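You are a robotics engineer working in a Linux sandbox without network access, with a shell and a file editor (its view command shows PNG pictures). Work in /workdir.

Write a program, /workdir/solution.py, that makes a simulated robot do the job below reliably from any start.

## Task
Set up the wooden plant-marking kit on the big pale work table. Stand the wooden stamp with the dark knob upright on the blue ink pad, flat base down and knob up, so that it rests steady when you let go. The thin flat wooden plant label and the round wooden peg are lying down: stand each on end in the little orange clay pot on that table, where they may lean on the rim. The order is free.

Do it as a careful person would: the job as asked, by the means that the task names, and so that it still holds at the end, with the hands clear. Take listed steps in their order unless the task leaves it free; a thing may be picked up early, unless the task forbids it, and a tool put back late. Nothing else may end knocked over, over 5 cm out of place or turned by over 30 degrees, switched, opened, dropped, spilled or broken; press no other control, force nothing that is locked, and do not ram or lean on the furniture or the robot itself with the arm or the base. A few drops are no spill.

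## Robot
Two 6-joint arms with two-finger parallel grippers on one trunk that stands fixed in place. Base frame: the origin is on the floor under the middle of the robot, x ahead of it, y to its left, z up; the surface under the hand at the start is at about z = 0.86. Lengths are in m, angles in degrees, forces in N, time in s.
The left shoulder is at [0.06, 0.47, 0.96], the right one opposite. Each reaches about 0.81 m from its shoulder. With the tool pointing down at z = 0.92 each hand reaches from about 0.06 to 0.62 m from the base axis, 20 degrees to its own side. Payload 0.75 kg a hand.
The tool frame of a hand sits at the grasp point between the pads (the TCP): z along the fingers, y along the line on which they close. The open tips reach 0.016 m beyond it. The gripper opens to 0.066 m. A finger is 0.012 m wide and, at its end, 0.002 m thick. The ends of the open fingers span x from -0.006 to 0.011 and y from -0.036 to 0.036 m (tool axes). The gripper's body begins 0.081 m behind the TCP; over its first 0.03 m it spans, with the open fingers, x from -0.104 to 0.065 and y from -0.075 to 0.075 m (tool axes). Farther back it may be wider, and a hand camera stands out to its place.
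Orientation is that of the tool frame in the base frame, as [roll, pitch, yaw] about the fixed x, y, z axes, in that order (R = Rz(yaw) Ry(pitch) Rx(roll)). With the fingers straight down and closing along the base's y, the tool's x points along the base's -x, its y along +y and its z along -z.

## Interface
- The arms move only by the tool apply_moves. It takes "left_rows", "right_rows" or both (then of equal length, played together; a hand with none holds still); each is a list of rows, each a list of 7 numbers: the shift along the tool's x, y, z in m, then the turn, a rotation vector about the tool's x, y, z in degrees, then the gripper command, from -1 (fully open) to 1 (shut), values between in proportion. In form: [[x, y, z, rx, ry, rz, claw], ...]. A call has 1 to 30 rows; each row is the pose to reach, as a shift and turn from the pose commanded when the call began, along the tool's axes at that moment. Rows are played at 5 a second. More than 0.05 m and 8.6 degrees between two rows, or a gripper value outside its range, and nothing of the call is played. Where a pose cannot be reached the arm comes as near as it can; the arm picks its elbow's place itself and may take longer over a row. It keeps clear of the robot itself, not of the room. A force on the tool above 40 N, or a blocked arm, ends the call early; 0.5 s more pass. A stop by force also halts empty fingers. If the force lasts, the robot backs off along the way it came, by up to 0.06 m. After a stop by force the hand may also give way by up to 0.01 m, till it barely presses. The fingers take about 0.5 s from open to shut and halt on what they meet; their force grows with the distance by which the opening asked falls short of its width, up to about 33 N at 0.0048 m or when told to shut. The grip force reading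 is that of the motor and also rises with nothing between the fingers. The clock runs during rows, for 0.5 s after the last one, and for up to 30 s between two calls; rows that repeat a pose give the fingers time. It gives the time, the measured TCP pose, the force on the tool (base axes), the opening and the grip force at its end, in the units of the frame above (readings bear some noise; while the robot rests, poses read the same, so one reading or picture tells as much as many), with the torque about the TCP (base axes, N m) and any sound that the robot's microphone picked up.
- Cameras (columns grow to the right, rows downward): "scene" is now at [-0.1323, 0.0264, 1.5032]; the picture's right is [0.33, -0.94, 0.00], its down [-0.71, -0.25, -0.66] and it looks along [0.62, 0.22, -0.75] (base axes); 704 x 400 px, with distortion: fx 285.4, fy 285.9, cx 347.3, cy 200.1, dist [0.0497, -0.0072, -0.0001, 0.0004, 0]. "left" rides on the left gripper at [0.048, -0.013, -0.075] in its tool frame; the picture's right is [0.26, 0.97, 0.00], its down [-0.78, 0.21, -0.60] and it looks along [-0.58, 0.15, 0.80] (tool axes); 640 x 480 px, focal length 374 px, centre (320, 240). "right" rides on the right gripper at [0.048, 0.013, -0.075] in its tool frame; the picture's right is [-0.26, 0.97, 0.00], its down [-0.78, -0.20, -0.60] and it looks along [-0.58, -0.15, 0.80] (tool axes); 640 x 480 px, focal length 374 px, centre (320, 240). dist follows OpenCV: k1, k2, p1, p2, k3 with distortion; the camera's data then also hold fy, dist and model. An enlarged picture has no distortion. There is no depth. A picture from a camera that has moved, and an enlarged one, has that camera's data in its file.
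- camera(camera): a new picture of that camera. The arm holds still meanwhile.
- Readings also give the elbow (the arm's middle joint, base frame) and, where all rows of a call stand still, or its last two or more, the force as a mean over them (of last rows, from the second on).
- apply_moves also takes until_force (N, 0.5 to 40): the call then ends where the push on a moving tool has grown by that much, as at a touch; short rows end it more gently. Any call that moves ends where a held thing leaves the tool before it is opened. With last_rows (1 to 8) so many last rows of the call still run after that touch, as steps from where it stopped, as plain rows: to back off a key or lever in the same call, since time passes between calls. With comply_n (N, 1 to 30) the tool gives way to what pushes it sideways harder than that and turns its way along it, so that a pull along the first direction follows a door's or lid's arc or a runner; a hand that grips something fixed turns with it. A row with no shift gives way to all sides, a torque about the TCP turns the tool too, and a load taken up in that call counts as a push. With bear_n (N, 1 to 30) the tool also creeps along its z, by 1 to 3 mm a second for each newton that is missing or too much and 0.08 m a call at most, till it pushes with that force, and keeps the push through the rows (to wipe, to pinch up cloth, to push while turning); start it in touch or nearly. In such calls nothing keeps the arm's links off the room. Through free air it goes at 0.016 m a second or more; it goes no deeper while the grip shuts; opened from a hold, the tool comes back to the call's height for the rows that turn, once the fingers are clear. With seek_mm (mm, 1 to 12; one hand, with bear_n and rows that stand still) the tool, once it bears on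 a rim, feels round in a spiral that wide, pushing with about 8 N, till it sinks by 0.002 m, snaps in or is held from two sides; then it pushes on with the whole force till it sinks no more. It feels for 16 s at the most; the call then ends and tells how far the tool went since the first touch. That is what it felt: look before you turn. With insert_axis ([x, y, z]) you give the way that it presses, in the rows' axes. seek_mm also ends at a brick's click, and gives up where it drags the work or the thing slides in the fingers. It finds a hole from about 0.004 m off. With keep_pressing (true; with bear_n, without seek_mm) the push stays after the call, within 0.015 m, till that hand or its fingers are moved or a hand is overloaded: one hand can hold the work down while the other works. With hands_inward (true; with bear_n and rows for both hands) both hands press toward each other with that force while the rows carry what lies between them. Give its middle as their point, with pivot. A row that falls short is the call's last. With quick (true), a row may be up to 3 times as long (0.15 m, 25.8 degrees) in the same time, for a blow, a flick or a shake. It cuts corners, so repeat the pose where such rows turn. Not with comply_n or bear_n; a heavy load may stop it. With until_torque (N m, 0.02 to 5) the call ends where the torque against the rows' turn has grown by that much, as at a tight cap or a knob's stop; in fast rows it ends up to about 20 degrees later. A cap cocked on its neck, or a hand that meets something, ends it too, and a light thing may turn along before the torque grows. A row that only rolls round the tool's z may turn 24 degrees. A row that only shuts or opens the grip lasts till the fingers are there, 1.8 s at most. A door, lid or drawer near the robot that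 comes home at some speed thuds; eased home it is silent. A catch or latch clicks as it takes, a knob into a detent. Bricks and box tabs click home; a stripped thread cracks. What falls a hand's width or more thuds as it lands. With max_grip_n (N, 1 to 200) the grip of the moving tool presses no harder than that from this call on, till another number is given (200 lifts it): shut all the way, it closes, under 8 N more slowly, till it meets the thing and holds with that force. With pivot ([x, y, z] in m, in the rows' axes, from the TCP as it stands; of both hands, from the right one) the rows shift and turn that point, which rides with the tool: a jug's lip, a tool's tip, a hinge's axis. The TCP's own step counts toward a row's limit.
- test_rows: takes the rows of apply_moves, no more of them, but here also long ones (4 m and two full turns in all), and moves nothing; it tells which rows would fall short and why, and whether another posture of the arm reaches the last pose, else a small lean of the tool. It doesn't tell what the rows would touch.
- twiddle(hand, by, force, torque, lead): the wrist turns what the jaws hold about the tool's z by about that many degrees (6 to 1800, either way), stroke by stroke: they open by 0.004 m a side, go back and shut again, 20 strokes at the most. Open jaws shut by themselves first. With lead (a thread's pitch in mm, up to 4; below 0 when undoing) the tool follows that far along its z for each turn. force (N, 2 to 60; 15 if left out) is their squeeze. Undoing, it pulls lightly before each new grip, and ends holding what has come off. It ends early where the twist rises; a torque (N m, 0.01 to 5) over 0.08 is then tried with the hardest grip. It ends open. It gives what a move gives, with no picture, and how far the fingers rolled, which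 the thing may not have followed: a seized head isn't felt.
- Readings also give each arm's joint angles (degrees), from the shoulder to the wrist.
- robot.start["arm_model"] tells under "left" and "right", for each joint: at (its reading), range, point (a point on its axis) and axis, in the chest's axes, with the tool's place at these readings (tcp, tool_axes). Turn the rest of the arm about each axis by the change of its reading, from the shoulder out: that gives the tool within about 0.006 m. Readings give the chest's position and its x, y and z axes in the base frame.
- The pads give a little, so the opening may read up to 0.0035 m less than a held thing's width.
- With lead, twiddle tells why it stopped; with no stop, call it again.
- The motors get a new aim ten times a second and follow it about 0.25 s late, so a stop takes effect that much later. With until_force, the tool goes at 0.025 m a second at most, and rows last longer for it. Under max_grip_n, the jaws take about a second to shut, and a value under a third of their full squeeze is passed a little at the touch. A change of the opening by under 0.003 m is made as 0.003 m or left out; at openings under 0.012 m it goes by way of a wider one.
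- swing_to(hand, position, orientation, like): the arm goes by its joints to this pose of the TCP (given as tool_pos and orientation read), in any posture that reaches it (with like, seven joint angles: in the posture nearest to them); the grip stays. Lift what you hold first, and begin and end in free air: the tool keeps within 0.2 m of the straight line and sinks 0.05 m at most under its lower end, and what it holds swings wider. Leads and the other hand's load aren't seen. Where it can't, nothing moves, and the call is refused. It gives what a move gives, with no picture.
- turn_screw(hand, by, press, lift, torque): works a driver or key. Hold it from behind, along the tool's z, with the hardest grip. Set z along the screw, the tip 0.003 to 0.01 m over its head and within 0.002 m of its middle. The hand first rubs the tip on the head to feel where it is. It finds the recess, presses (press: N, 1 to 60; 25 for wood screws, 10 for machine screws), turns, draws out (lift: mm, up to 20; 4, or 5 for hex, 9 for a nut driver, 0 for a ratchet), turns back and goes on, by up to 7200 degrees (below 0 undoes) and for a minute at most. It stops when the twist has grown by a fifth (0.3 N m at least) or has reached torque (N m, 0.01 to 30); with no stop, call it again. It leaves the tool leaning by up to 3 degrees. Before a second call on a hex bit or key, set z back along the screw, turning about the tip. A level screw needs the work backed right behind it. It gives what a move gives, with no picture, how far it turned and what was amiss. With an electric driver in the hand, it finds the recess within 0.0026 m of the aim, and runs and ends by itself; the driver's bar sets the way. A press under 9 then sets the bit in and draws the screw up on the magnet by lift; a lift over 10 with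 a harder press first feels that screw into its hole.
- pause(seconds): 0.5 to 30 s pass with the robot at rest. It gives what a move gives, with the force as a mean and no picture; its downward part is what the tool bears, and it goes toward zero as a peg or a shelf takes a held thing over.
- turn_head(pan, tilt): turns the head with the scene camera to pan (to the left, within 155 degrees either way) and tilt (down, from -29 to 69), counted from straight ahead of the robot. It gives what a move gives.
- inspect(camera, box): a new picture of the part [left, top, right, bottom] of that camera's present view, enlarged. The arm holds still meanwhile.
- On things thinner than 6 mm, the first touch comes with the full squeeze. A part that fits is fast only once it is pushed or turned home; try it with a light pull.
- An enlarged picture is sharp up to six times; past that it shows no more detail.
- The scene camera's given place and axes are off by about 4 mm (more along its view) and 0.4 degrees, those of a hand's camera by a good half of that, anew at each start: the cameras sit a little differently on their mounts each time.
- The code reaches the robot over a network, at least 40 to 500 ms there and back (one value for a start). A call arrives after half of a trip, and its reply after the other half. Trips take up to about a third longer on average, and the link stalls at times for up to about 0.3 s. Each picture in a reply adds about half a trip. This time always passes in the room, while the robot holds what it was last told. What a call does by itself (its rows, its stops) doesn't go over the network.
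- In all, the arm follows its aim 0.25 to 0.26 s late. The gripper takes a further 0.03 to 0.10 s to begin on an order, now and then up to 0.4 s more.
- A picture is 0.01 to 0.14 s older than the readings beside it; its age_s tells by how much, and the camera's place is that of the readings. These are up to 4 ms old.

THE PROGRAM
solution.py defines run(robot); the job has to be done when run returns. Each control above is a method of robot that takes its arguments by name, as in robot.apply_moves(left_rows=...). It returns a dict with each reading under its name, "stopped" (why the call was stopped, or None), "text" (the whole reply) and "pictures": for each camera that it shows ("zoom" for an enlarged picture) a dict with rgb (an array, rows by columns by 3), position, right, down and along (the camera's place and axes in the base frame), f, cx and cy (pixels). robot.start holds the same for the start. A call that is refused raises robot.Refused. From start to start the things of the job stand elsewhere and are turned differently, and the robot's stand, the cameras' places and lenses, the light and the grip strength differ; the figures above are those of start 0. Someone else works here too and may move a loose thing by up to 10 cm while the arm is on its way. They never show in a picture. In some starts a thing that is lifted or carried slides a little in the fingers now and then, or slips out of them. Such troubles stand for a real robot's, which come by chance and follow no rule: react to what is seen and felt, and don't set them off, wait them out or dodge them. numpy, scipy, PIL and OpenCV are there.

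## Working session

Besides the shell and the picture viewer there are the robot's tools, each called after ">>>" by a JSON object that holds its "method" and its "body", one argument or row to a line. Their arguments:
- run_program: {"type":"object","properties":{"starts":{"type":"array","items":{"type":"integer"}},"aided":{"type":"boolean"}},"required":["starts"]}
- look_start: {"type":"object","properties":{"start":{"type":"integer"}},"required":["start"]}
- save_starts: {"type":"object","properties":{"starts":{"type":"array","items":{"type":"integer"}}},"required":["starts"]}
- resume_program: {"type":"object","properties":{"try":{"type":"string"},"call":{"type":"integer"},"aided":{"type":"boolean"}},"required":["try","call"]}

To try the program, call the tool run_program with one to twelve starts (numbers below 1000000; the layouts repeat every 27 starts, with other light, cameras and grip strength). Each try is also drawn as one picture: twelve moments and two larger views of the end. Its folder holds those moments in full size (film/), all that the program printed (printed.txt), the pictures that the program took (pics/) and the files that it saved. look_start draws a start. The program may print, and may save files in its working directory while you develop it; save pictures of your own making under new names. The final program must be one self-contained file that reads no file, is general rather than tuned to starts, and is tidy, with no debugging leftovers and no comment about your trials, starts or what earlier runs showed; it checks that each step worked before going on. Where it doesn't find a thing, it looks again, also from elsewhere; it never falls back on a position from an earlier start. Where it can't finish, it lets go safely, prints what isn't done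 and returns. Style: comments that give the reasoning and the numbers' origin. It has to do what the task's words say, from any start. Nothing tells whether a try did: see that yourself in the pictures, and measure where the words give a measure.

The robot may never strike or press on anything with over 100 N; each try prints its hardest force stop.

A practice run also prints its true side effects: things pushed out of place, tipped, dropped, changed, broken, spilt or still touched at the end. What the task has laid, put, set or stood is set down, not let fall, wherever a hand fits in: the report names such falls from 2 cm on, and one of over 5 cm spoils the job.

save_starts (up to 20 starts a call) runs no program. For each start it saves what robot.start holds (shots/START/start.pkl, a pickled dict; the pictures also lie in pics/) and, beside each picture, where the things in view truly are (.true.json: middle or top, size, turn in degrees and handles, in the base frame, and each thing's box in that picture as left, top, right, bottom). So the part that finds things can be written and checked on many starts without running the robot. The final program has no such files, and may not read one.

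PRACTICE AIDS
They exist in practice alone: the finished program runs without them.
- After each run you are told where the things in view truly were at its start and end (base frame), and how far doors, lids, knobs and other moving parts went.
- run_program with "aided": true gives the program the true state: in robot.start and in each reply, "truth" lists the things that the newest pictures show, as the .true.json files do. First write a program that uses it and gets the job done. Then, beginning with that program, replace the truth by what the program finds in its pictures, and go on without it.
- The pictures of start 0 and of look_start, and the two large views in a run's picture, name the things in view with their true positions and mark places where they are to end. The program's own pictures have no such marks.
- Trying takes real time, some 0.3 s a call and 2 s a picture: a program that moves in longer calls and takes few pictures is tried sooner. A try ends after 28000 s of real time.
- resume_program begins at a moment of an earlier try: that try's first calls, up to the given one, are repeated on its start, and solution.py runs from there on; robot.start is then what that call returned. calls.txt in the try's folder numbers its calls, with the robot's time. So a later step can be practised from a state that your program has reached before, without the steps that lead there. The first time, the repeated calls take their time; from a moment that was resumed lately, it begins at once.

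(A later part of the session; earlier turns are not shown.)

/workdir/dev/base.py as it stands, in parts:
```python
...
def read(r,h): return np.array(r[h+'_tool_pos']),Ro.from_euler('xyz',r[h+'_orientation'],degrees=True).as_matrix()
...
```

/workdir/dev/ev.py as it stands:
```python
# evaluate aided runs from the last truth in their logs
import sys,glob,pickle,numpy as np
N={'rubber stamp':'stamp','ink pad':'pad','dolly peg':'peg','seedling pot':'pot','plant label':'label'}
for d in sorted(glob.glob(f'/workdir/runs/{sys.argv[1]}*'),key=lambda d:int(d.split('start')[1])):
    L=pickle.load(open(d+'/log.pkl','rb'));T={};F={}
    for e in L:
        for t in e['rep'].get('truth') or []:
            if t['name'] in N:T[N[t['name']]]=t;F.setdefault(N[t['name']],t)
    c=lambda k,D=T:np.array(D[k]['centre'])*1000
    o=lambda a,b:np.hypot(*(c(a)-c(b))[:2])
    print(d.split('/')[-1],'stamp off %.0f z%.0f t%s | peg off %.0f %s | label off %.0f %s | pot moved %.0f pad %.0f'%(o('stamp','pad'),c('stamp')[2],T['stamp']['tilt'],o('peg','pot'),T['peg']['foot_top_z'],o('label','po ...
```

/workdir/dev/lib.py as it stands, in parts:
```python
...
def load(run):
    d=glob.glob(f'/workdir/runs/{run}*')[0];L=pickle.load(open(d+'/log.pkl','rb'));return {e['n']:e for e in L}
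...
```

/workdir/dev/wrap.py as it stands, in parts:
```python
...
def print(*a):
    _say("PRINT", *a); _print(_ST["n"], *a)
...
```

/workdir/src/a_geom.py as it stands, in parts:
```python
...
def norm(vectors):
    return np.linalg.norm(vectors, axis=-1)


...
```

```bash
cd /workdir && cat > dev/nm.py <<'E'
# near misses in aided runs: tilts and shifts of things that are not in a hand
import sys,glob,pickle,numpy as np
N={'rubber stamp':'stamp','ink pad':'pad','dolly peg':'peg','seedling pot':'pot','plant label':'label'}
for run in sys.argv[1:]:
  for d in sorted(glob.glob(f'/workdir/runs/{run}*'),key=lambda d:int(d.split('start')[1])):
    L=pickle.load(open(d+'/log.pkl','rb'));last={};held=set();out=[];ev=open(d+'/events.txt').read()
    for e in L:
        r=e['rep'];gripping=max(r.get('left_grasp_force',0),r.get('right_grasp_force',0))>5
        for t in r.get('truth') or []:
            k=N.get(t['name'])
            if not k:continue
            c=np.array(t['centre'])*1000
            if k in('pot','pad') and t['tilt']>2:out.append(f"{e['n']}:{k}-tilt{t['tilt']}")
            if k in last:
                m=np.linalg.norm(c-last[k][0]);near=min(np.linalg.norm(np.array(r[s+'_tool_pos'])*1000-c) for s in('left','right'))
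                if m>2.5 and (k in('pot','pad') or not(gripping or last[k][1]) or near>110 and last[k][2]>110):out.append(f"{e['n']}:{k}{m:.0f}")
                last[k]=(c,gripping,near)
            else:last[k]=(c,False,999)
    print(d.split('/')[-1],' '.join(out))
E
python3 dev/nm.py 019 020 021 022; python3 dev/ev.py 022
```

```text
022_start84 stamp off 3 z911 t0 | peg off 17 [0.862, 0.963] | label off 25 [0.865, 0.979] | pot moved 0 pad 0
022_start89 stamp off 3 z911 t0 | peg off 19 [0.865, 0.966] | label off 27 [0.865, 0.982] | pot moved 1 pad 0
022_start90 stamp off 2 z911 t0 | peg off 19 [0.863, 0.964] | label off 26 [0.865, 0.979] | pot moved 0 pad 0
022_start91 stamp off 7 z911 t0 | peg off 18 [0.862, 0.965] | label off 27 [0.865, 0.984] | pot moved 0 pad 0
022_start92 stamp off 1 z911 t0 | peg off 21 [0.862, 0.965] | label off 27 [0.865, 0.981] | pot moved 0 pad 0
022_start93 stamp off 6 z911 t0 | peg off 20 [0.863, 0.965] | label off 24 [0.865, 0.976] | pot moved 0 pad 0
022_start94 stamp off 5 z911 t0 | peg off 21 [0.863, 0.965] | label off 26 [0.865, 0.978] | pot moved 0 pad 0
022_start95 stamp off 4 z911 t0 | peg off 18 [0.865, 0.965] | label off 27 [0.865, 0.981] | pot moved 0 pad 0
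022_start96 stamp off 1 z911 t0 | peg off 19 [0.865, 0.966] | label off 27 [0.865, 0.981] | pot moved 0 pad 0
022_start97 stamp off 2 z911 t0 | peg off 21 [0.863, 0.966] | label off 25 [0.865, 0.979] | pot moved 2 pad 0
022_start98 stamp off 6 z911 t0 | peg off 19 [0.865, 0.966] | label off 26 [0.865, 0.979] | pot moved 0 pad 0
022_start99 stamp off 4 z911 t0 | peg off 20 [0.863, 0.965] | label off 26 [0.865, 0.981] | pot moved 0 pad 0Traceback (most recent call last):
  File "/workdir/dev/nm.py", line 15, in <module>
    m=np.linalg.norm(c-last[k][0]);near=min(np.linalg.norm(np.array(r[s+'_tool_pos'])*1000-c) for s in('left','right'))
                                        ~~~^^^^^^^^^^^^^^^^^^^^^^^^^^^^^^^^^^^^^^^^^^^^^^^^^^^^^^^^^^^^^^^^^^^^^^^^^^^^
  File "/workdir/dev/nm.py", line 15, in <genexpr>
    m=np.linalg.norm(c-last[k][0]);near=min(np.linalg.norm(np.array(r[s+'_tool_pos'])*1000-c) for s in('left','right'))
                                                                    ~^^^^^^^^^^^^^^^
KeyError: 'left_tool_pos'
```

```bash
cd /workdir && ls && wc -l src/*.py && cat build.sh && cat dev/nm.py && cat src/a_geom.py
```

```text
build.sh
dev
mont.py
pics
runs
shots
show.py
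solution.py
src
start0
v
  213 src/a_geom.py
  237 src/b_arm.py
  259 src/c_plan.py
  386 src/d_see.py
  521 src/e_job.py
 1616 total
#!/bin/sh
# ./build.sh [dev]
cd /workdir && cat src/a_geom.py src/b_arm.py src/c_plan.py src/d_see.py src/e_job.py > solution.py
[ "$1" = dev ] && cat dev/wrap.py >> solution.py
python3 -c "import ast;ast.parse(open('/workdir/solution.py').read())" && wc -l solution.py
# near misses in aided runs: tilts and shifts of things that are not in a hand
import sys,glob,pickle,numpy as np
N={'rubber stamp':'stamp','ink pad':'pad','dolly peg':'peg','seedling pot':'pot','plant label':'label'}
for run in sys.argv[1:]:
  for d in sorted(glob.glob(f'/workdir/runs/{run}*'),key=lambda d:int(d.split('start')[1])):
    L=pickle.load(open(d+'/log.pkl','rb'));last={};held=set();out=[];ev=open(d+'/events.txt').read()
    for e in L:
        r=e['rep'];gripping=max(r.get('left_grasp_force',0),r.get('right_grasp_force',0))>5
        for t in r.get('truth') or []:
            k=N.get(t['name'])
            if not k:continue
            c=np.array(t['centre'])*1000
            if k in('pot','pad') and t['tilt']>2:out.append(f"{e['n']}:{k}-tilt{t['tilt']}")
            if k in last:
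                m=np.linalg.norm(c-last[k][0]);near=min(np.linalg.norm(np.array(r[s+'_tool_pos'])*1000-c) for s in('left','right'))
                if m>2.5 and (k in('pot','pad') or not(gripping or last[k][1]) or near>110 and last[k][2]>110):out.append(f"{e['n']}:{k}{m:.0f}")
                last[k]=(c,gripping,near)
            else:last[k]=(c,False,999)
    print(d.split('/')[-1],' '.join(out))
"""Set up the plant-marking kit: the stamp onto the ink pad, the peg and the label into the pot.

The head camera surveys the table and fixes the frame that all work is done in. Each arm is
matched to that frame by its hand camera, because its motors misread the hand by several degrees.
One thing at a time is planned, picked, carried and set down; then the table is surveyed anew,
so whatever was moved or has slipped is simply found where it now is and done again.
Lengths are in m and angles in degrees; a pose is a 4 x 4 matrix in the base frame.
"""
from collections import namedtuple
from contextlib import suppress
from itertools import combinations

import cv2
import numpy as np
from scipy.ndimage import binary_closing, label as number_blobs, map_coordinates
from scipy.sparse.csgraph import dijkstra
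from scipy.spatial.transform import Rotation

TABLE = 0.86  # height of the table top, from the robot's description
X, Y, Z = range(3)


class Setback(Exception):
    """A step did not work as planned; the table has to be looked at again."""


# ---------------------------------------------------------------------------------- poses

def turn(axis, angle):
    """Poses turned about X, Y or Z, for an angle or an array of them."""
    a = np.radians(angle)
    i, j = (axis + 1) % 3, (axis + 2) % 3
    pose = np.tile(np.eye(4), np.shape(a) + (1, 1))
    pose[..., i, i] = pose[..., j, j] = np.cos(a)
    pose[..., j, i], pose[..., i, j] = np.sin(a), -np.sin(a)
    return pose


def shift(x=0.0, y=0.0, z=0.0):
    """Poses shifted by numbers or arrays."""
    offset = np.stack(np.broadcast_arrays(x, y, z), -1)
    pose = np.tile(np.eye(4), offset.shape[:-1] + (1, 1))
    pose[..., :3, 3] = offset
    return pose


def pointing(heading, tilt):
    """The tool tilted from straight down toward a heading, its fingers closing level."""
    return turn(Z, heading) @ turn(Y, 180 - np.asarray(tilt))


def twisted(twist, pivot):
    """The motion that turns by twist[:3] (radians) about a pivot and shifts by twist[3:]."""
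    pose = np.eye(4)
    pose[:3, :3] = Rotation.from_rotvec(twist[:3]).as_matrix()
    pose[:3, 3] = pivot - pose[:3, :3] @ pivot + twist[3:]
    return pose


def camera_pose(shot):
    pose = shift(*shot["position"])
    pose[:3, :3] = np.column_stack([shot["right"], shot["down"], shot["along"]])
    return pose


def place(pose):
    return pose[..., :3, 3]


def carry(pose, points):
    """Points given in a pose's frame, in the frame outside it."""
    return points @ np.swapaxes(pose[..., :3, :3], -1, -2) + place(pose)[..., None, :]


def step_between(a, b):
    """Shift and rotation vector from pose a to pose b, along a's axes."""
    step = np.linalg.inv(a) @ b
    return place(step), Rotation.from_matrix(step[:3, :3]).as_rotvec(degrees=True)


def blend(a, b, share):
    offset, rotation = step_between(a, b)
    return a @ twisted(np.r_[np.radians(rotation), offset] * share, np.zeros(3))


def grid(*axes):
    """All combinations of the given values, one flat array for each."""
    return [m.ravel() for m in np.meshgrid(*axes, indexing="ij")]


def ramp(value, zero, one):
    return np.clip((value - zero) / (one - zero), 0, 1)


def bearing(direction):
    return np.degrees(np.arctan2(direction[Y], direction[X]))


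def angle_between(a, b):
    return np.abs((a - b + 180) % 360 - 180)


def norm(vectors):
    return np.linalg.norm(vectors, axis=-1)


# --------------------------------------------------------------------------------- the kit

Part = namedtuple("Part", "colour round points")  # a convex piece of a thing


def block(colour, length, width, low, high):
    return Part(colour, False, np.column_stack(
        grid([-length / 2, length / 2], [-width / 2, width / 2], [low, high])))


def lathed(colour, *profile):
    """A round piece through the given (radius, height) pairs."""
    a = np.linspace(0, 2 * np.pi, 20, endpoint=False)
    return Part(colour, True, np.vstack(
        [np.c_[r * np.cos(a), r * np.sin(a), np.full(20, z)] for r, z in profile]))


# Sizes are those of the outlines in enlarged pictures. Each thing's frame has its origin in the
# middle of its foot and z up through it, as it is to stand in the end.
SHAPES = {
    "pad": [block("blue", 0.085, 0.056, 0, 0.011), block("blue", 0.077, 0.052, 0.011, 0.015)],
    "pot": [lathed("clay", (0.025, 0), (0.033, 0.054)),
            lathed("clay", (0.0366, 0.054), (0.037, 0.068))],
    "stamp": [block("varnish", 0.0495, 0.022, 0, 0.018),
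              lathed("knob", (0.007, 0.018), (0.006, 0.042)),
              lathed("knob", (0.006, 0.042), (0.0138, 0.056), (0.0115, 0.072)),
              # A sticker on one side has the table's own colour, so it counts for nothing.
              Part(None, False, np.column_stack(grid([-0.021, 0.021], [-0.011], [0, 0.016])))],
    "peg": [lathed("wood", (0.0045, 0), (0.0065, 0.003), (0.0065, 0.082), (0.0045, 0.085)),
            lathed("wood", (0.004, 0.0864), (0.0066, 0.0893), (0.0074, 0.0926),
                   (0.0066, 0.0959), (0.002, 0.1))],
    "label": [block("pale", 0.004, 0.018, 0, 0.12)],
    # No part of the kit: a mill's crank handle, from its free end.
    "handle": [lathed("wood", (0.006, 0), (0.012, 0.015), (0.0125, 0.035), (0.007, 0.076))],
}
HEIGHT = {kind: max(part.points[:, Z].max() for part in parts) for kind, parts in SHAPES.items()}
KIT = ("pad", "pot", "stamp", "peg", "label")
WIDTH = {"stamp": 0.0276, "peg": 0.013, "label": 0.018}  # between the fingers
KNOB = 0.056  # height of the knob's widest ring
POT_FLOOR, POT_MOUTH_RADIUS = 0.007, 0.031
STICKS = ("peg", "label")
GOAL = {"stamp": "pad", "peg": "pot", "label": "pot"}


class Thing:
    def __init__(self, kind, pose):
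        self.kind, self.pose = kind, pose

    def at(self, height):
        """The point of its axis at that height over its foot."""
        return place(self.pose) + height * self.pose[:3, Z]

    @property
    def middle(self):
        return self.at(HEIGHT[self.kind] / 2)

    @property
    def lean(self):
        return np.degrees(np.arccos(np.clip(self.pose[2, Z], -1, 1)))

    @property
    def lowest(self):
        return min(carry(self.pose, part.points)[:, Z].min() for part in SHAPES[self.kind])

    @property
    def standing(self):
        """On one end or the other, leaning by 50 degrees at most."""
        return abs(self.lean - 90) > 40

    def moved(self, motion):
        return Thing(self.kind, motion @ self.pose)

    def reversed(self):
        """The same place taken up with the ends swapped."""
        return Thing(self.kind, self.pose @ shift(z=HEIGHT[self.kind]) @ turn(X, 180))

    def parts(self):
        """Its pieces as they show: deep in the pot a stick has the clay's colour, so is cut off."""
        parts = [part._replace(points=carry(self.pose, part.points)) for part in SHAPES[self.kind]]
        if self.kind in STICKS and self.standing:
            for _, _, points in parts:
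                points += np.maximum(TABLE + 0.05 - points[:, Z:], 0) * self.pose[:3, Z] / self.pose[Z, Z]
        return parts

    def solids(self):
        return [Solid(self.pose, part.points.min(0), part.points.max(0), part.round)
                for part in SHAPES[self.kind] if part.colour]


class Solid:
    """A box, or a cylinder along its frame's z, for the arm to keep clear of."""

    def __init__(self, pose, low, high, is_round=False):
        low, high = np.array(low), np.array(high)
        self.inward = np.linalg.inv(pose @ shift(*(low + high) / 2))
        self.half, self.round = (high - low) / 2, is_round

    def distance(self, points):
        local = np.abs(points @ self.inward[:3, :3].T + place(self.inward))
        x, y, z = np.moveaxis(local - self.half, -1, 0)
        if self.round:
            x = y = np.hypot(local[..., X], local[..., Y]) - self.half[X]
        outside = np.maximum(x, 0) ** 2 + np.maximum(z, 0) ** 2
        if not self.round:
            outside += np.maximum(y, 0) ** 2
        return np.sqrt(outside) + np.minimum(np.maximum(np.maximum(x, y), z), 0)
```

```bash
cd /workdir && cat src/e_job.py
```

```text
# --------------------------------------------------------------------------------- the job

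ROUNDS = 16  # three are needed when nothing is moved and nothing slips
# The two mills at the back, as the head camera shows them: the colour of each one's base plate,
# and the height of the crank handle that sticks out 0.12 m before the plate's front edge.
MILLS = (("green", 0.965), ("red", 0.925))
# A stick that pokes out of the pot looks like one that lies half hidden behind it,
# so it is surely on the table only where this share of it is in view.
WHOLE = 0.85


def same_place(a, b):
    """Whether two sightings agree within 3 mm, whichever way round the thing was taken."""
    axis = Z if a.kind in STICKS else X
    aligned = a.kind == "pot" or abs(a.pose[:3, axis] @ b.pose[:3, axis]) > np.cos(np.radians(5))
    return aligned and norm(a.middle - b.middle) < 0.003


class Job:
    def __init__(self, robot):
        self.robot = robot
        self.arms = [Arm(robot, "left"), Arm(robot, "right")]
        self.things = {}  # by kind, all that is known and not in a hand
        self.fixtures = []  # solids round the machines
        self.handles = []  # the mills' crank handles, which look like pegs
        self.front = self.back = None  # x of the table's edge, and of the nearest machines
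        self.carried = set()  # kinds that have been in a hand, so may be in the pot
        self.tries = {(arm.side, kind): 0 for arm in self.arms for kind in GOAL}
        self.overview = None

    def others(self, *kinds):
        return [thing for kind, thing in self.things.items() if kind not in kinds]

    def solids(self, *kinds):
        """Everything to keep clear of, save the things of these kinds."""
        return self.fixtures + [solid for thing in self.others(*kinds) for solid in thing.solids()]

    # The head camera.

    def enlarge(self, points, border):
        """An enlarged picture of the part of the view that holds these points."""
        pixels = self.overview.project(np.array(points))
        border = border * self.overview.scale(np.mean(points, 0))
        box = np.clip([pixels.min(0) - border, pixels.max(0) + border], 0, self.overview.size)
        reply = self.robot.inspect(camera="scene", box=[int(edge) for edge in box.ravel()])
        return Picture(reply["pictures"]["zoom"])

    def close_up(self, *things):
        return self.enlarge([thing.at(height) for thing in things
                             for height in (0, HEIGHT[thing.kind])], 0.06)

    def tiles(self):
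        """The whole work area in two pictures that overlap by more than the label's length."""
        return [self.enlarge([(x, y, TABLE) for x in (AREA_LOW[X], AREA_HIGH[X]) for y in ys], 0.01)
                for ys in ((AREA_LOW[Y], 0.11), (-0.05, AREA_HIGH[Y]))]

    def find_bounds(self, tiles):
        """Find the table's front edge, and fence off the row of machines along its back."""
        def from_above(colour, height):
            return np.max([tile.from_above(colour, height) for tile in tiles], 0)

        # The table's front face looks like a label, so nothing is looked for before the edge.
        bright = from_above("table", 0)[:, np.abs(AREA_Y[0]) < 0.4].mean(1) > 0.7
        self.front = AREA_X[bright.argmax(), 0]
        x, y = np.meshgrid(*[np.arange(-36, 37) * CELL] * 2, indexing="ij")
        # The front strip of a base plate, 0.11 m wide, with bare table before and beside it.
        plate = (x >= 0) & (x < 0.024) & (np.abs(y) < 0.055)
        bare = (x > -0.024) & (x < 0.024) & (np.abs(y) < 0.07) & ~plate
        fronts, fixtures, self.handles = [], [], []
        for colour, height in MILLS:
            answer = cv2.filter2D(from_above(colour, 0.006), -1, plate / plate.sum() - bare / bare.sum())
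            if answer.max() < 0.25:
                raise Setback(f"the {colour} mill is not in sight")
            fronts.append(area_points(0).reshape(-1, 3)[answer.argmax()])
            # A plate may be half hidden, so its handle is then measured by itself.
            handle = Thing("handle", shift(*fronts[-1][:2] - [0.12, 0], height) @ turn(Y, 90))
            doubt = np.diag([0, 0, 0, 0.01, 0.02, 0]) ** 2
            found, match = self.close_up(handle).refine(handle, [], 0.035, doubt, handle.middle)
            radius, handle = (0.017, found) if match.contrast > FOUND else (0.03, handle)
            self.handles.append(handle)
            fixtures.append(Solid(handle.pose, (-radius, -radius, -0.005), (radius, radius, 0.12), True))
        # Wheel and cranks hang 0.032 m before the plates; further right, a press stands 0.06 m out.
        # All are taken 5 mm larger than they are: better to brush the kit than a machine.
        self.back, right = np.mean(fronts, 0)[X] - 0.037, fronts[0][Y] - 0.2
        self.fixtures = fixtures + [Solid(shift(), (self.back, right, TABLE + 0.045), (2, 2, 2)),
                                    Solid(shift(), (self.back + 0.03, right, 0), (2, 2, 2)),
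                                    Solid(shift(), (self.back - 0.03, -2, 0), (2, right, 2))]

    def search(self, kind, pictures, least_seen=0):
        """The best find of a thing on the table in any of the pictures, or None."""
        others, limits = self.others(kind) + self.handles, (self.front, self.back + 0.025)
        finds = [find for picture in pictures for find in picture.search(kind, others, limits)]
        return max((find for find in finds if find[1].seen >= least_seen), key=merit, default=None)

    def find(self, kind, tiles, least_seen=0):
        """Look for one thing on the table, then measure it in a close-up. None if not found."""
        find, known = self.search(kind, tiles, least_seen), self.things.get(kind)
        if find and known and kind not in self.carried and same_place(find[0], known):
            return known
        # In a shadow it may be too faint for the tiles, so its last place gets a close-up then.
        if not find and (not known or kind in STICKS and known.standing):
            return None
        picture = self.close_up(find[0] if find else known)
        thing = (self.search(kind, [picture], least_seen) or find or [None])[0]
        return picture.right_way_round(thing, self.others()) if thing and kind in STICKS else thing

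    def find_in_pot(self, kinds, picture=None):
        """Find these sticks in the pot, the clearest first, since it may hide the other."""
        while kinds := [kind for kind in kinds if kind not in self.things]:
            picture = picture or self.close_up(Thing("label", self.things["pot"].pose))
            thing, match = max((picture.search_pot(kind, self.things["pot"], self.others())
                                for kind in kinds), key=lambda find: find[1].contrast)
            if match.contrast < FOUND * 0.8:
                return
            self.things[thing.kind] = thing

    def survey(self):
        """Find all five things anew, with a hand camera where the head camera fails."""
        tiles = self.tiles()
        if not self.fixtures:
            self.find_bounds(tiles)
        last = dict(self.things)
        for kind in KIT:
            self.things[kind] = self.find(kind, tiles, WHOLE * (kind in STICKS))
            if self.things[kind] is None:
                del self.things[kind]
        if "pot" in self.things:
            self.find_in_pot([kind for kind in STICKS if kind in self.carried
                              and (kind not in last or last[kind].middle[Z] > TABLE + 0.03)])
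        for kind in (kind for kind in KIT if kind not in self.things):
            glimpse = self.find(kind, tiles)
            if glimpse and kind not in self.carried:
                self.things[kind] = glimpse
            else:
                self.scout(kind, glimpse or last.get(kind))

    # The hand cameras.

    def look(self, arm, target=None):
        """Match the arm to the known things that its camera shows.

        Returns the picture and the kinds that were seen in their places. The target counts
        most, so that what error remains lies elsewhere.
        """
        shot = self.robot.camera(camera=arm.side)["pictures"][arm.side]
        picture = Picture(shot, arm.pose @ np.linalg.inv(arm.read_pose))
        others = self.others() + ([arm.held.moved(arm.pose)] if arm.held else [])
        rows, pivot = arm.sensitivity(arm.joints), place(arm.pose)
        doubt = rows @ arm.doubt @ rows.T
        sights = []
        for thing in sorted(self.others(), key=lambda thing: thing.kind != target):
            if picture.depth(thing.middle) < 0.05 or (thing.kind in STICKS and thing.standing):
                continue  # behind the camera, or in the pot, where its pose is known but roughly
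            rates = picture.rates(thing.middle[None], pivot)[0]
            spread = np.sqrt(np.linalg.eigvalsh(rates @ doubt @ rates.T).max())
            match = picture.match(thing, picture.visible(thing, others), int(min(3 * spread + 6, 100)))
            if match.contrast > FOUND * 0.8:
                noise = 3 + picture.scale(thing.middle) * (0.002 + 0.02 * (1 - match.seen))
                sights.append((thing, rates / noise, match.offset / noise))
        # One error of the hand has to explain all offsets; a moved thing will not fit in.
        for count in range(len(sights), 0, -1):
            for chosen in combinations(sights, count):
                things, rates, offsets = zip(*chosen)
                rates, offsets = np.vstack(rates), np.concatenate(offsets)
                weighed = np.linalg.solve(rates @ doubt @ rates.T + np.eye(2 * count), offsets)
                if offsets @ weighed > 10 + 4 * count:
                    continue
                plays = [0.0005 if thing.kind == target else 0.0015 for thing in things]
                reach = 0.007 * max(picture.scale(thing.middle) for thing in things)
                twist, information, pull = picture.align(
                    things, plays, others, pivot, doubt, doubt @ rates.T @ weighed, reach)
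                motion = twisted(twist, pivot)
                if all(picture.match(thing.moved(motion), picture.visible(thing, others)).contrast
                       > FOUND * 0.8 for thing in things):
                    # The things seem to have moved by the opposite of the hand's error.
                    noise = np.linalg.inv(information + np.eye(6) * 1e-3)
                    believed = arm.pose
                    arm.learn(rows, -noise @ pull, noise)
                    picture.camera = arm.pose @ np.linalg.inv(believed) @ picture.camera
                    return picture, {thing.kind for thing in things}
        return picture, set()

    def viewpoint(self, arm, point, near):
        """Joints, close to the given ones, for a view of the point and of many known things."""
        rng = np.random.default_rng(sum(self.tries.values()))
        heading, tilt, roll, back = rng.uniform([0, 0, -180, 0.13], [360, 45, 180, 0.2], (6000, 4)).T
        # That puts the point a little above the gap between the fingertips in the picture.
        poses = shift(*point) @ pointing(heading, tilt) @ turn(Z, roll) @ shift(0.2 * back, 0, -back)
        cost = np.abs(arm.joints_for(poses) - near).max(-1) / 40
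        marks = np.array([point] + [thing.middle for thing in self.others()])
        camera = poses @ arm.mount
        local = carry(np.linalg.inv(camera), marks)
        framed = (np.abs(local[..., :2]) < local[..., 2:] * [0.7, 0.5]).all(-1)
        finger = FINGER_BALLS + [0, OPEN / 2, 0, 0.003]
        fingers = np.vstack([finger, finger * [1, -1, 1, 1]])
        framed &= in_view(place(camera), marks, carry(poses, fingers[:, :3]), fingers[:, 3])
        cost += np.where(framed[:, 0], -0.6 * framed.sum(-1), np.inf)
        # Before its first look the hand may be a good centimetre off, so it keeps well away.
        lower = [(poses, OPEN), (shift(0.015, 0, -0.03) @ poses, OPEN)]
        cost = rate(arm, lower, self.solids(), cost + 4)
        if not np.isfinite(cost.min()):
            raise Setback(f"the {arm.side} hand gets no view of the place")
        return arm.joints_for(poses[cost.argmin()])

    def scout(self, kind, last):
        """Search with a hand camera: where the thing last was, behind the pot, and all over."""
        points = [last.middle] if last else []
        if "pot" in self.things:
            points.append(self.overview.along_ray(self.things["pot"].at(HEIGHT["pot"]), 0))
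        points += [np.array([x, y, TABLE]) for y in (0.35, 0.1, -0.1, -0.35) for x in (0.32, 0.52)]
        for point in points:
            arm = self.arms[int(point[Y] < 0)]
            self.park([other for other in self.arms if other is not arm])
            self.travel(arm, self.viewpoint(arm, point, arm.joints))
            picture = self.look(arm)[0]
            if find := self.search(kind, [picture], WHOLE):
                self.things[kind] = find[0]
            elif kind in STICKS and kind in self.carried and "pot" in self.things:
                self.find_in_pot([kind], picture)
            if kind in self.things:
                break
        self.park(self.arms)

    # Moving things.

    def travel(self, arm, joints, more_solids=()):
        arm.follow(plan_route(arm, joints, self.solids() + list(more_solids)))

    def park(self, arms, more_solids=()):
        """Take these arms out to the sides, open, where they hide nothing from the head camera."""
        for arm in arms:
            joints = arm.joints_for(shift(0.25, -0.55 * arm.sign, 1.16) @ pointing(0, 0))
            if np.abs(joints - arm.joints).max() > 10:
                self.travel(arm, joints, more_solids)
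            if arm.claw > -1:
                arm.grip(OPEN)

    def in_place(self, thing, picture, arm):
        """Whether the head camera shows the thing where it was. None if it is hidden."""
        others = self.others() + ([arm.held.moved(arm.pose)] if arm.held else [])
        found, match = picture.refine(thing, others, 0.01)
        if match.contrast > FOUND:
            return bool(norm(found.middle - thing.middle) < 0.006)
        return False if match.seen > 0.4 else None

    def confirm(self, arm, kind):
        """See that the thing is still there, and return how far the grasp has to follow it."""
        thing = self.things[kind]
        picture, seen = self.look(arm, kind)
        slide = picture.slide(thing, picture.visible(thing, self.others())) if kind in STICKS else 0
        if kind in seen and abs(slide) < 0.025:
            # Under 6 mm is more likely the slant of the view than a misplaced end.
            motion = shift(*thing.pose[:3, Z] * slide * (abs(slide) > 0.006))
            self.things[kind] = thing.moved(motion)
            return motion
        if self.in_place(thing, self.close_up(thing), arm):
            return shift()
        raise Setback(f"the {kind} is not where it was")

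    def pick(self, arm, kind, grasp):
        thing = self.things[kind]
        self.travel(arm, self.viewpoint(arm, thing.middle, arm.joints_for(shift(z=HOVER) @ grasp)))
        grasp = self.confirm(arm, kind) @ grasp
        self.travel(arm, arm.joints_for(shift(z=HOVER) @ grasp))
        arm.grip(APPROACH[kind])
        grasp = self.confirm(arm, kind) @ grasp
        arm.settle(shift(z=0.02) @ grasp, 0.003)
        grasp = self.confirm(arm, kind) @ grasp
        if thing.standing:
            arm.settle(grasp)
        else:
            # The label is but 4 mm thick, so the fingertips feel for the table first.
            arm.settle(arm.above(grasp, 0.014))
            if arm.lower(grasp, 0.012):
                too_high = place(arm.pose)[Z] - place(grasp)[Z]
                if abs(too_high) < 0.007:  # more is no error of the arm: the tips met something else
                    arm.learn(arm.sensitivity(arm.joints)[5:], [-too_high], np.eye(1) * 0.001 ** 2)
            else:  # this end juts out over an edge
                arm.settle(shift(z=-0.004) @ grasp)
        arm.grip(0)
        arm.held = in_hand(self.things.pop(kind), arm.pose)
        arm.rested = arm.held.moved(arm.pose)
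        self.carried.add(kind)
        self.check_hold(arm)
        arm.line(shift(z=HOVER) @ grasp, 0.008)
        self.check_hold(arm)

    def check_hold(self, arm):
        """The opening reads the thing's width, less up to 3.5 mm that the pads give."""
        kind = arm.held.kind
        if not WIDTH[kind] - 0.008 < arm.opening < WIDTH[kind] + 0.005:
            if arm.opening < 0.001:  # even the label held by its faces reads more
                arm.held = None
            raise Setback(f"the {kind} is not properly in the fingers")

    def see_hold(self, arm, picture):
        """The held thing in the tool frame as the picture shows it, or None if it is too hidden.
        It may have slid in the fingers or swivelled about them."""
        tool = arm.pose
        axes = np.kron(np.eye(2), tool[:3, :3])
        # Besides, the arm is off by some millimetres in a new posture, and least so in height.
        doubt = (axes @ np.diag([0.025, 0.1, 0.025, 0.0035, 0.001, 0.0035]) ** 2 @ axes.T
                 + np.diag([0, 0, 0, 0.0045, 0.0035, 0.0015]) ** 2)
        swivels = np.arange(-75, 76, 15)
        finds = [picture.refine(arm.held.moved(tool @ turn(Y, swivel)), self.others(), 0.012,
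                                doubt, place(tool)) for swivel in swivels]
        # A swivel is rare, so it has to fit better, and the wider the more.
        scores = np.array([match.contrast for _, match in finds]) - 0.04 * np.sqrt(np.abs(swivels) / 5)
        thing, match = finds[scores.argmax()]
        clear = scores.max() > FOUND and match.seen > 0.35
        return thing.moved(np.linalg.inv(tool)) if clear else None

    def site(self, kind, side_costs=np.zeros(len(SIDES))):
        return Site(self.things[GOAL[kind]], self.solids(kind, GOAL[kind]),
                    place(self.overview.camera), side_costs)

    def deliver(self, arm, side_costs):
        """Carry the held thing to its base and set it down."""
        kind, just_seen, first_go = arm.held.kind, False, True
        for _ in range(7):
            base = self.things[GOAL[kind]]
            cost, tool = plan_goal(arm, self.site(kind, side_costs))
            if cost > TOO_TIGHT:
                break
            planned = arm.held.moved(tool)
            self.travel(arm, arm.joints_for(lead_in(shift(z=LAST) @ tool, planned.pose, base)))
            self.check_hold(arm)
            seen_by_hand = base.kind in self.look(arm, base.kind)[1]
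            picture = self.close_up(base, arm.held.moved(arm.pose))
            in_place = self.in_place(base, picture, arm)
            held = self.see_hold(arm, picture)
            arm.held = held or arm.held
            all_seen = held and (in_place or seen_by_hand)
            if in_place is not False and (all_seen or just_seen):
                now = arm.held.moved(tool)
                if norm(now.at(0) - planned.at(0)) > 0.015 or abs(now.lean - planned.lean) > 4:
                    continue  # it sits so differently in the fingers that the plan is void
                if self.set_down(arm, shift(*planned.at(0) - now.at(0)) @ tool, first_go):
                    return
                # Something may be in the way on that side of the pot, so another is preferred.
                side = bearing(carry(np.linalg.inv(base.pose), planned.middle[None])[0])
                side_costs = side_costs + 4 * ramp(angle_between(SIDES, side), 70, 30)
                first_go = False
            self.look_from_aside(arm, base)
            just_seen = True
        raise Setback(f"the {kind} cannot be brought to the {GOAL[kind]}")

    def look_from_aside(self, arm, base):
        """Take the held thing to where the head camera sees both it and all round its base,
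        and measure them anew."""
        x, y, spin = grid(*[np.arange(-0.24, 0.25, 0.04)] * 2, np.arange(-75, 76, 25))
        here, eye = place(arm.pose), place(self.overview.camera)
        poses = shift(x, y, 0.03) @ shift(*here) @ turn(Z, spin) @ shift(*-here) @ arm.pose
        joints = arm.joints_for(poses)
        # The base may have been moved by 0.1 m, so all that lies so far round it should show.
        around = carry(base.pose, lathed("", (0.13, 0), (0.06, 0.03), (0.03, 0.07)).points)
        cost = 10 * (~in_view(eye, around, *arm.balls(joints, arm.opening, arm.held))).mean(-1)
        cost += 10 * (~in_view(eye, carry(poses, cover(arm.held)[:, :3]),
                               *arm.balls(joints, arm.opening))).mean(-1)
        cost += 4 * np.hypot(x, y) + np.abs(spin) / 100
        # Over the bare table it shows best, and would land well if it slipped out.
        cost += 10 * ramp(np.abs(place(poses)[:, X] - (self.front + self.back) / 2 + 0.03), 0.1, 0.2)
        cost = rate(arm, [(poses, arm.opening)], self.solids(), cost)
        self.travel(arm, joints[cost.argmin()])
        self.check_hold(arm)
        found = self.find(base.kind, self.tiles(), 0.75)
        if found is None:
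            raise Setback(f"the {base.kind} is not in sight")
        potted = {kind: self.things.pop(kind).moved(shift(*found.middle - base.middle))
                  for kind in STICKS if base.kind == "pot" and self.is_done(kind)}
        self.things[base.kind] = found
        self.find_in_pot(potted)
        self.things = potted | self.things
        arm.held = self.see_hold(arm, self.close_up(arm.held.moved(arm.pose))) or arm.held

    def set_down(self, arm, tool, first_go):
        """Lower the held thing and let go, unless at the last moment its base has gone or
        it has swung aside, as a stick does that meets the rim. Tells whether it let go."""
        kind, over = arm.held.kind, arm.above(tool, LAST)
        base = self.things[GOAL[kind]]
        entry = lead_in(over, arm.held.moved(tool).pose, base)
        arm.settle(entry, 0.003)
        arm.settle(over, 0.0025)
        self.check_hold(arm)
        picture = self.close_up(base, arm.held.moved(arm.pose))
        swung = (self.see_hold(arm, picture) or arm.held).moved(arm.pose).lean > 30
        if not swung and self.in_place(base, picture, arm) is not False:
            # The stamp must stand before it is let go. A stick needs no push, which would only
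            # swivel it: it stops at the pot's floor as reckoned, or sooner if it touches.
            arm.lower(tool, 0.008 if kind == "stamp" else 0.004)
            # Stopped higher than the height's doubt allows, it is on the other stick's foot.
            perched = (kind in STICKS and any(map(self.is_done, STICKS))
                       and place(arm.pose)[Z] > place(tool)[Z] + 0.006)
            if not (perched and first_go):
                self.let_go(arm)
                return True
        arm.line(entry)
        return False

    def let_go(self, arm):
        thing, arm.held = arm.held.moved(arm.pose), None
        arm.grip(RELEASE[thing.kind])
        arm.line(arm.pose @ shift(z=-HOVER), 0.008)
        self.things[thing.kind] = thing
        if thing.kind in STICKS and thing.standing:
            # It has toppled to the rim, on a side that is not known yet: give it a wide berth.
            reach = Solid(self.things["pot"].pose, (-0.05, -0.05, 0), (0.05, 0.05, 0.125), True)
            self.park([arm], [reach])

    def free_spot(self, arm):
        """The tool pose that puts the held thing on the table as it rested before, on a free
        spot and so turned that it can be taken to its base from there."""
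        rested = arm.rested
        x, y, spin = grid(np.arange(self.front + 0.06, self.back - 0.1, 0.03),
                          np.arange(-0.44, 0.45, 0.04), np.arange(0, 360, 30))
        ends = (shift(x, y, TABLE - rested.lowest) @ turn(Z, spin)
                @ shift(*rested.middle * [-1, -1, 0]) @ rested.pose)
        tools, balls = ends @ np.linalg.inv(arm.held.pose), cover(Thing(rested.kind, np.eye(4)))
        off_table = Solid(shift(), (-2, -2, 0), (self.front, 2, 2))
        gap = gaps(self.solids() + [off_table], carry(ends, balls[:, :3]), balls[:, 3]).min(-1)
        cost = crowding(gap - 0.02) + np.abs(arm.joints_for(tools) - arm.joints).max(-1) / 100
        cost = rate(arm, [(shift(z=HOVER) @ tools, OPEN), (tools, OPEN)], self.solids(), cost)
        if np.isinf(cost.min()):
            raise Setback(f"there is no free spot for the {rested.kind}")
        choices = [np.where(spin == one, cost, np.inf).argmin() for one in set(spin[cost < np.inf])]
        onward = [min(self.plan(Thing(rested.kind, ends[k]), self.site(rested.kind)).cost, 50)
                  if GOAL[rested.kind] in self.things else 0 for k in choices]
        return tools[choices[np.argmin(cost[choices] + onward)]]

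    def put_down(self, arm):
        """Put the held thing on the table, or leave it where it is if it was not lifted yet."""
        if norm(arm.held.moved(arm.pose).middle - arm.rested.middle) > 0.01:
            tool = self.free_spot(arm)
            self.travel(arm, arm.joints_for(shift(z=HOVER) @ tool))
            arm.settle(arm.above(tool, 0.014), 0.003)
            arm.lower(tool, 0.012)
        self.let_go(arm)

    def free(self, arm):
        """After a setback: put down what the hand holds, or lift it out from among the things."""
        if arm.held and arm.opening > 0.001:
            self.put_down(arm)
        elif place(arm.pose)[Z] < TABLE + 0.06:
            arm.line(shift(z=HOVER) @ arm.pose)
        arm.held = None

    def give_up(self, arm):
        """With no better place to be had, set the held thing on whatever is under it."""
        thing = arm.held.moved(arm.pose)
        with suppress(Setback, self.robot.Refused):
            arm.lower(shift(z=TABLE - thing.lowest) @ arm.pose, 0.012)
        with suppress(Setback, self.robot.Refused):
            self.let_go(arm)
            self.park([arm])

    def plans(self, thing, site):
        return [plan_transfer(arm, thing, site, self.tries[arm.side, thing.kind])
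                for arm in self.arms]

    def plan(self, thing, site):
        return min(self.plans(thing, site), key=lambda plan: plan.cost)

    def transfer(self, kind):
        site = self.site(kind)
        if kind == "peg" and "label" in self.things and not self.is_done("label"):
            # The label is harder to bring in, so the peg leaves it the best side of the pot.
            site = self.site(kind, sides_taken(self.plans(self.things["label"], self.site("label"))))
        cost, arm, grasp, direct, _ = self.plan(self.things[kind], site)
        self.tries[arm.side, kind] += 1
        if np.isinf(cost):
            raise Setback(f"neither hand can take the {kind}")
        self.pick(arm, kind, grasp)
        if direct:
            self.deliver(arm, site.side_costs)
        else:
            self.put_down(arm)

    def is_done(self, kind):
        thing, base = self.things.get(kind), self.things.get(GOAL[kind])
        if thing is None or base is None:
            return False
        if kind in STICKS:
            return is_in(thing, base) and thing.standing
        # Upright at the height of the felt, with its middle 10 mm or more inside the felt's edge.
        foot = place(np.linalg.inv(base.pose) @ thing.pose)
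        spare = SHAPES["pad"][1].points.max(0) - np.abs(foot)
        return thing.lean < 10 and spare[:2].min() > 0.01 and foot[Z] > HEIGHT["pad"] / 2

    def work(self):
        """Go on till all is seen to be done, and return what is not."""
        for round_number in range(ROUNDS + 1):
            try:
                for arm in self.arms:
                    self.free(arm)
                self.park(self.arms)
                if self.overview is None:
                    self.robot.turn_head(pan=0, tilt=45)  # takes in the whole work area
                    self.overview = Picture(self.robot.camera(camera="scene")["pictures"]["scene"])
                self.survey()
                # The peg goes in before the label: it is shorter, so leaves more room to work.
                left = [kind for kind in GOAL if not self.is_done(kind)
                        and kind in self.things and GOAL[kind] in self.things]
                if not left or round_number == ROUNDS:
                    break
                self.transfer(min(left, key=lambda kind: sum(
                    self.tries[arm.side, kind] for arm in self.arms) // 3))
            except (Setback, self.robot.Refused) as setback:
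                print(f"Trying again: {setback}.")
        for arm in self.arms:
            if arm.held:
                self.give_up(arm)
        return [kind for kind in GOAL if not self.is_done(kind)]


def run(robot):
    undone = Job(robot).work()
    for kind in undone:
        print(f"Not done: the {kind} is not seen standing at the {GOAL[kind]}.")
    if not undone:
        print("Done: the stamp stands on the pad, the peg and the label in the pot.")
```

```bash
cd /workdir && python3 - <<'E'
s=open('dev/nm.py').read()
s=s.replace("r=e['rep'];gripping","r=e['rep']\n        if not isinstance(r,dict):continue\n        R.update({k:v for k,v in r.items() if k!='truth'});R['truth']=r.get('truth');r=R;gripping").replace("last={};","last={};R={};")
open('dev/nm.py','w').write(s)
E
python3 dev/nm.py 021 022
```

```text
021_start72 
021_start78 
021_start79 50:peg91
021_start80 100:label60 101:label11
021_start81 48:peg20 49:peg56
021_start82 
021_start83 95:label73
021_start84 93:pot3 128:pot-tilt43 128:pot30 129:pot-tilt39 129:pot4 130:pot-tilt39 130:pot7 131:pot-tilt39 132:pot-tilt38 133:pot-tilt38 134:pot-tilt38 135:pot-tilt38 136:pot-tilt38 137:pot-tilt38 138:pot-tilt38 139:peg4 139:pot-tilt34 139:pot4 140:pot-tilt36 141:pot-tilt36 142:pot-tilt34 143:pot24 157:pot4
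021_start85 
021_start86 
021_start87 86:peg36
021_start88 
022_start84 51:peg59 52:peg39
022_start89 95:label56 96:label33
022_start90 
022_start91 54:peg76
022_start92 
022_start93 
022_start94 
022_start95 
022_start96 
022_start97 46:peg52 47:peg47
022_start98 
022_start99 
```

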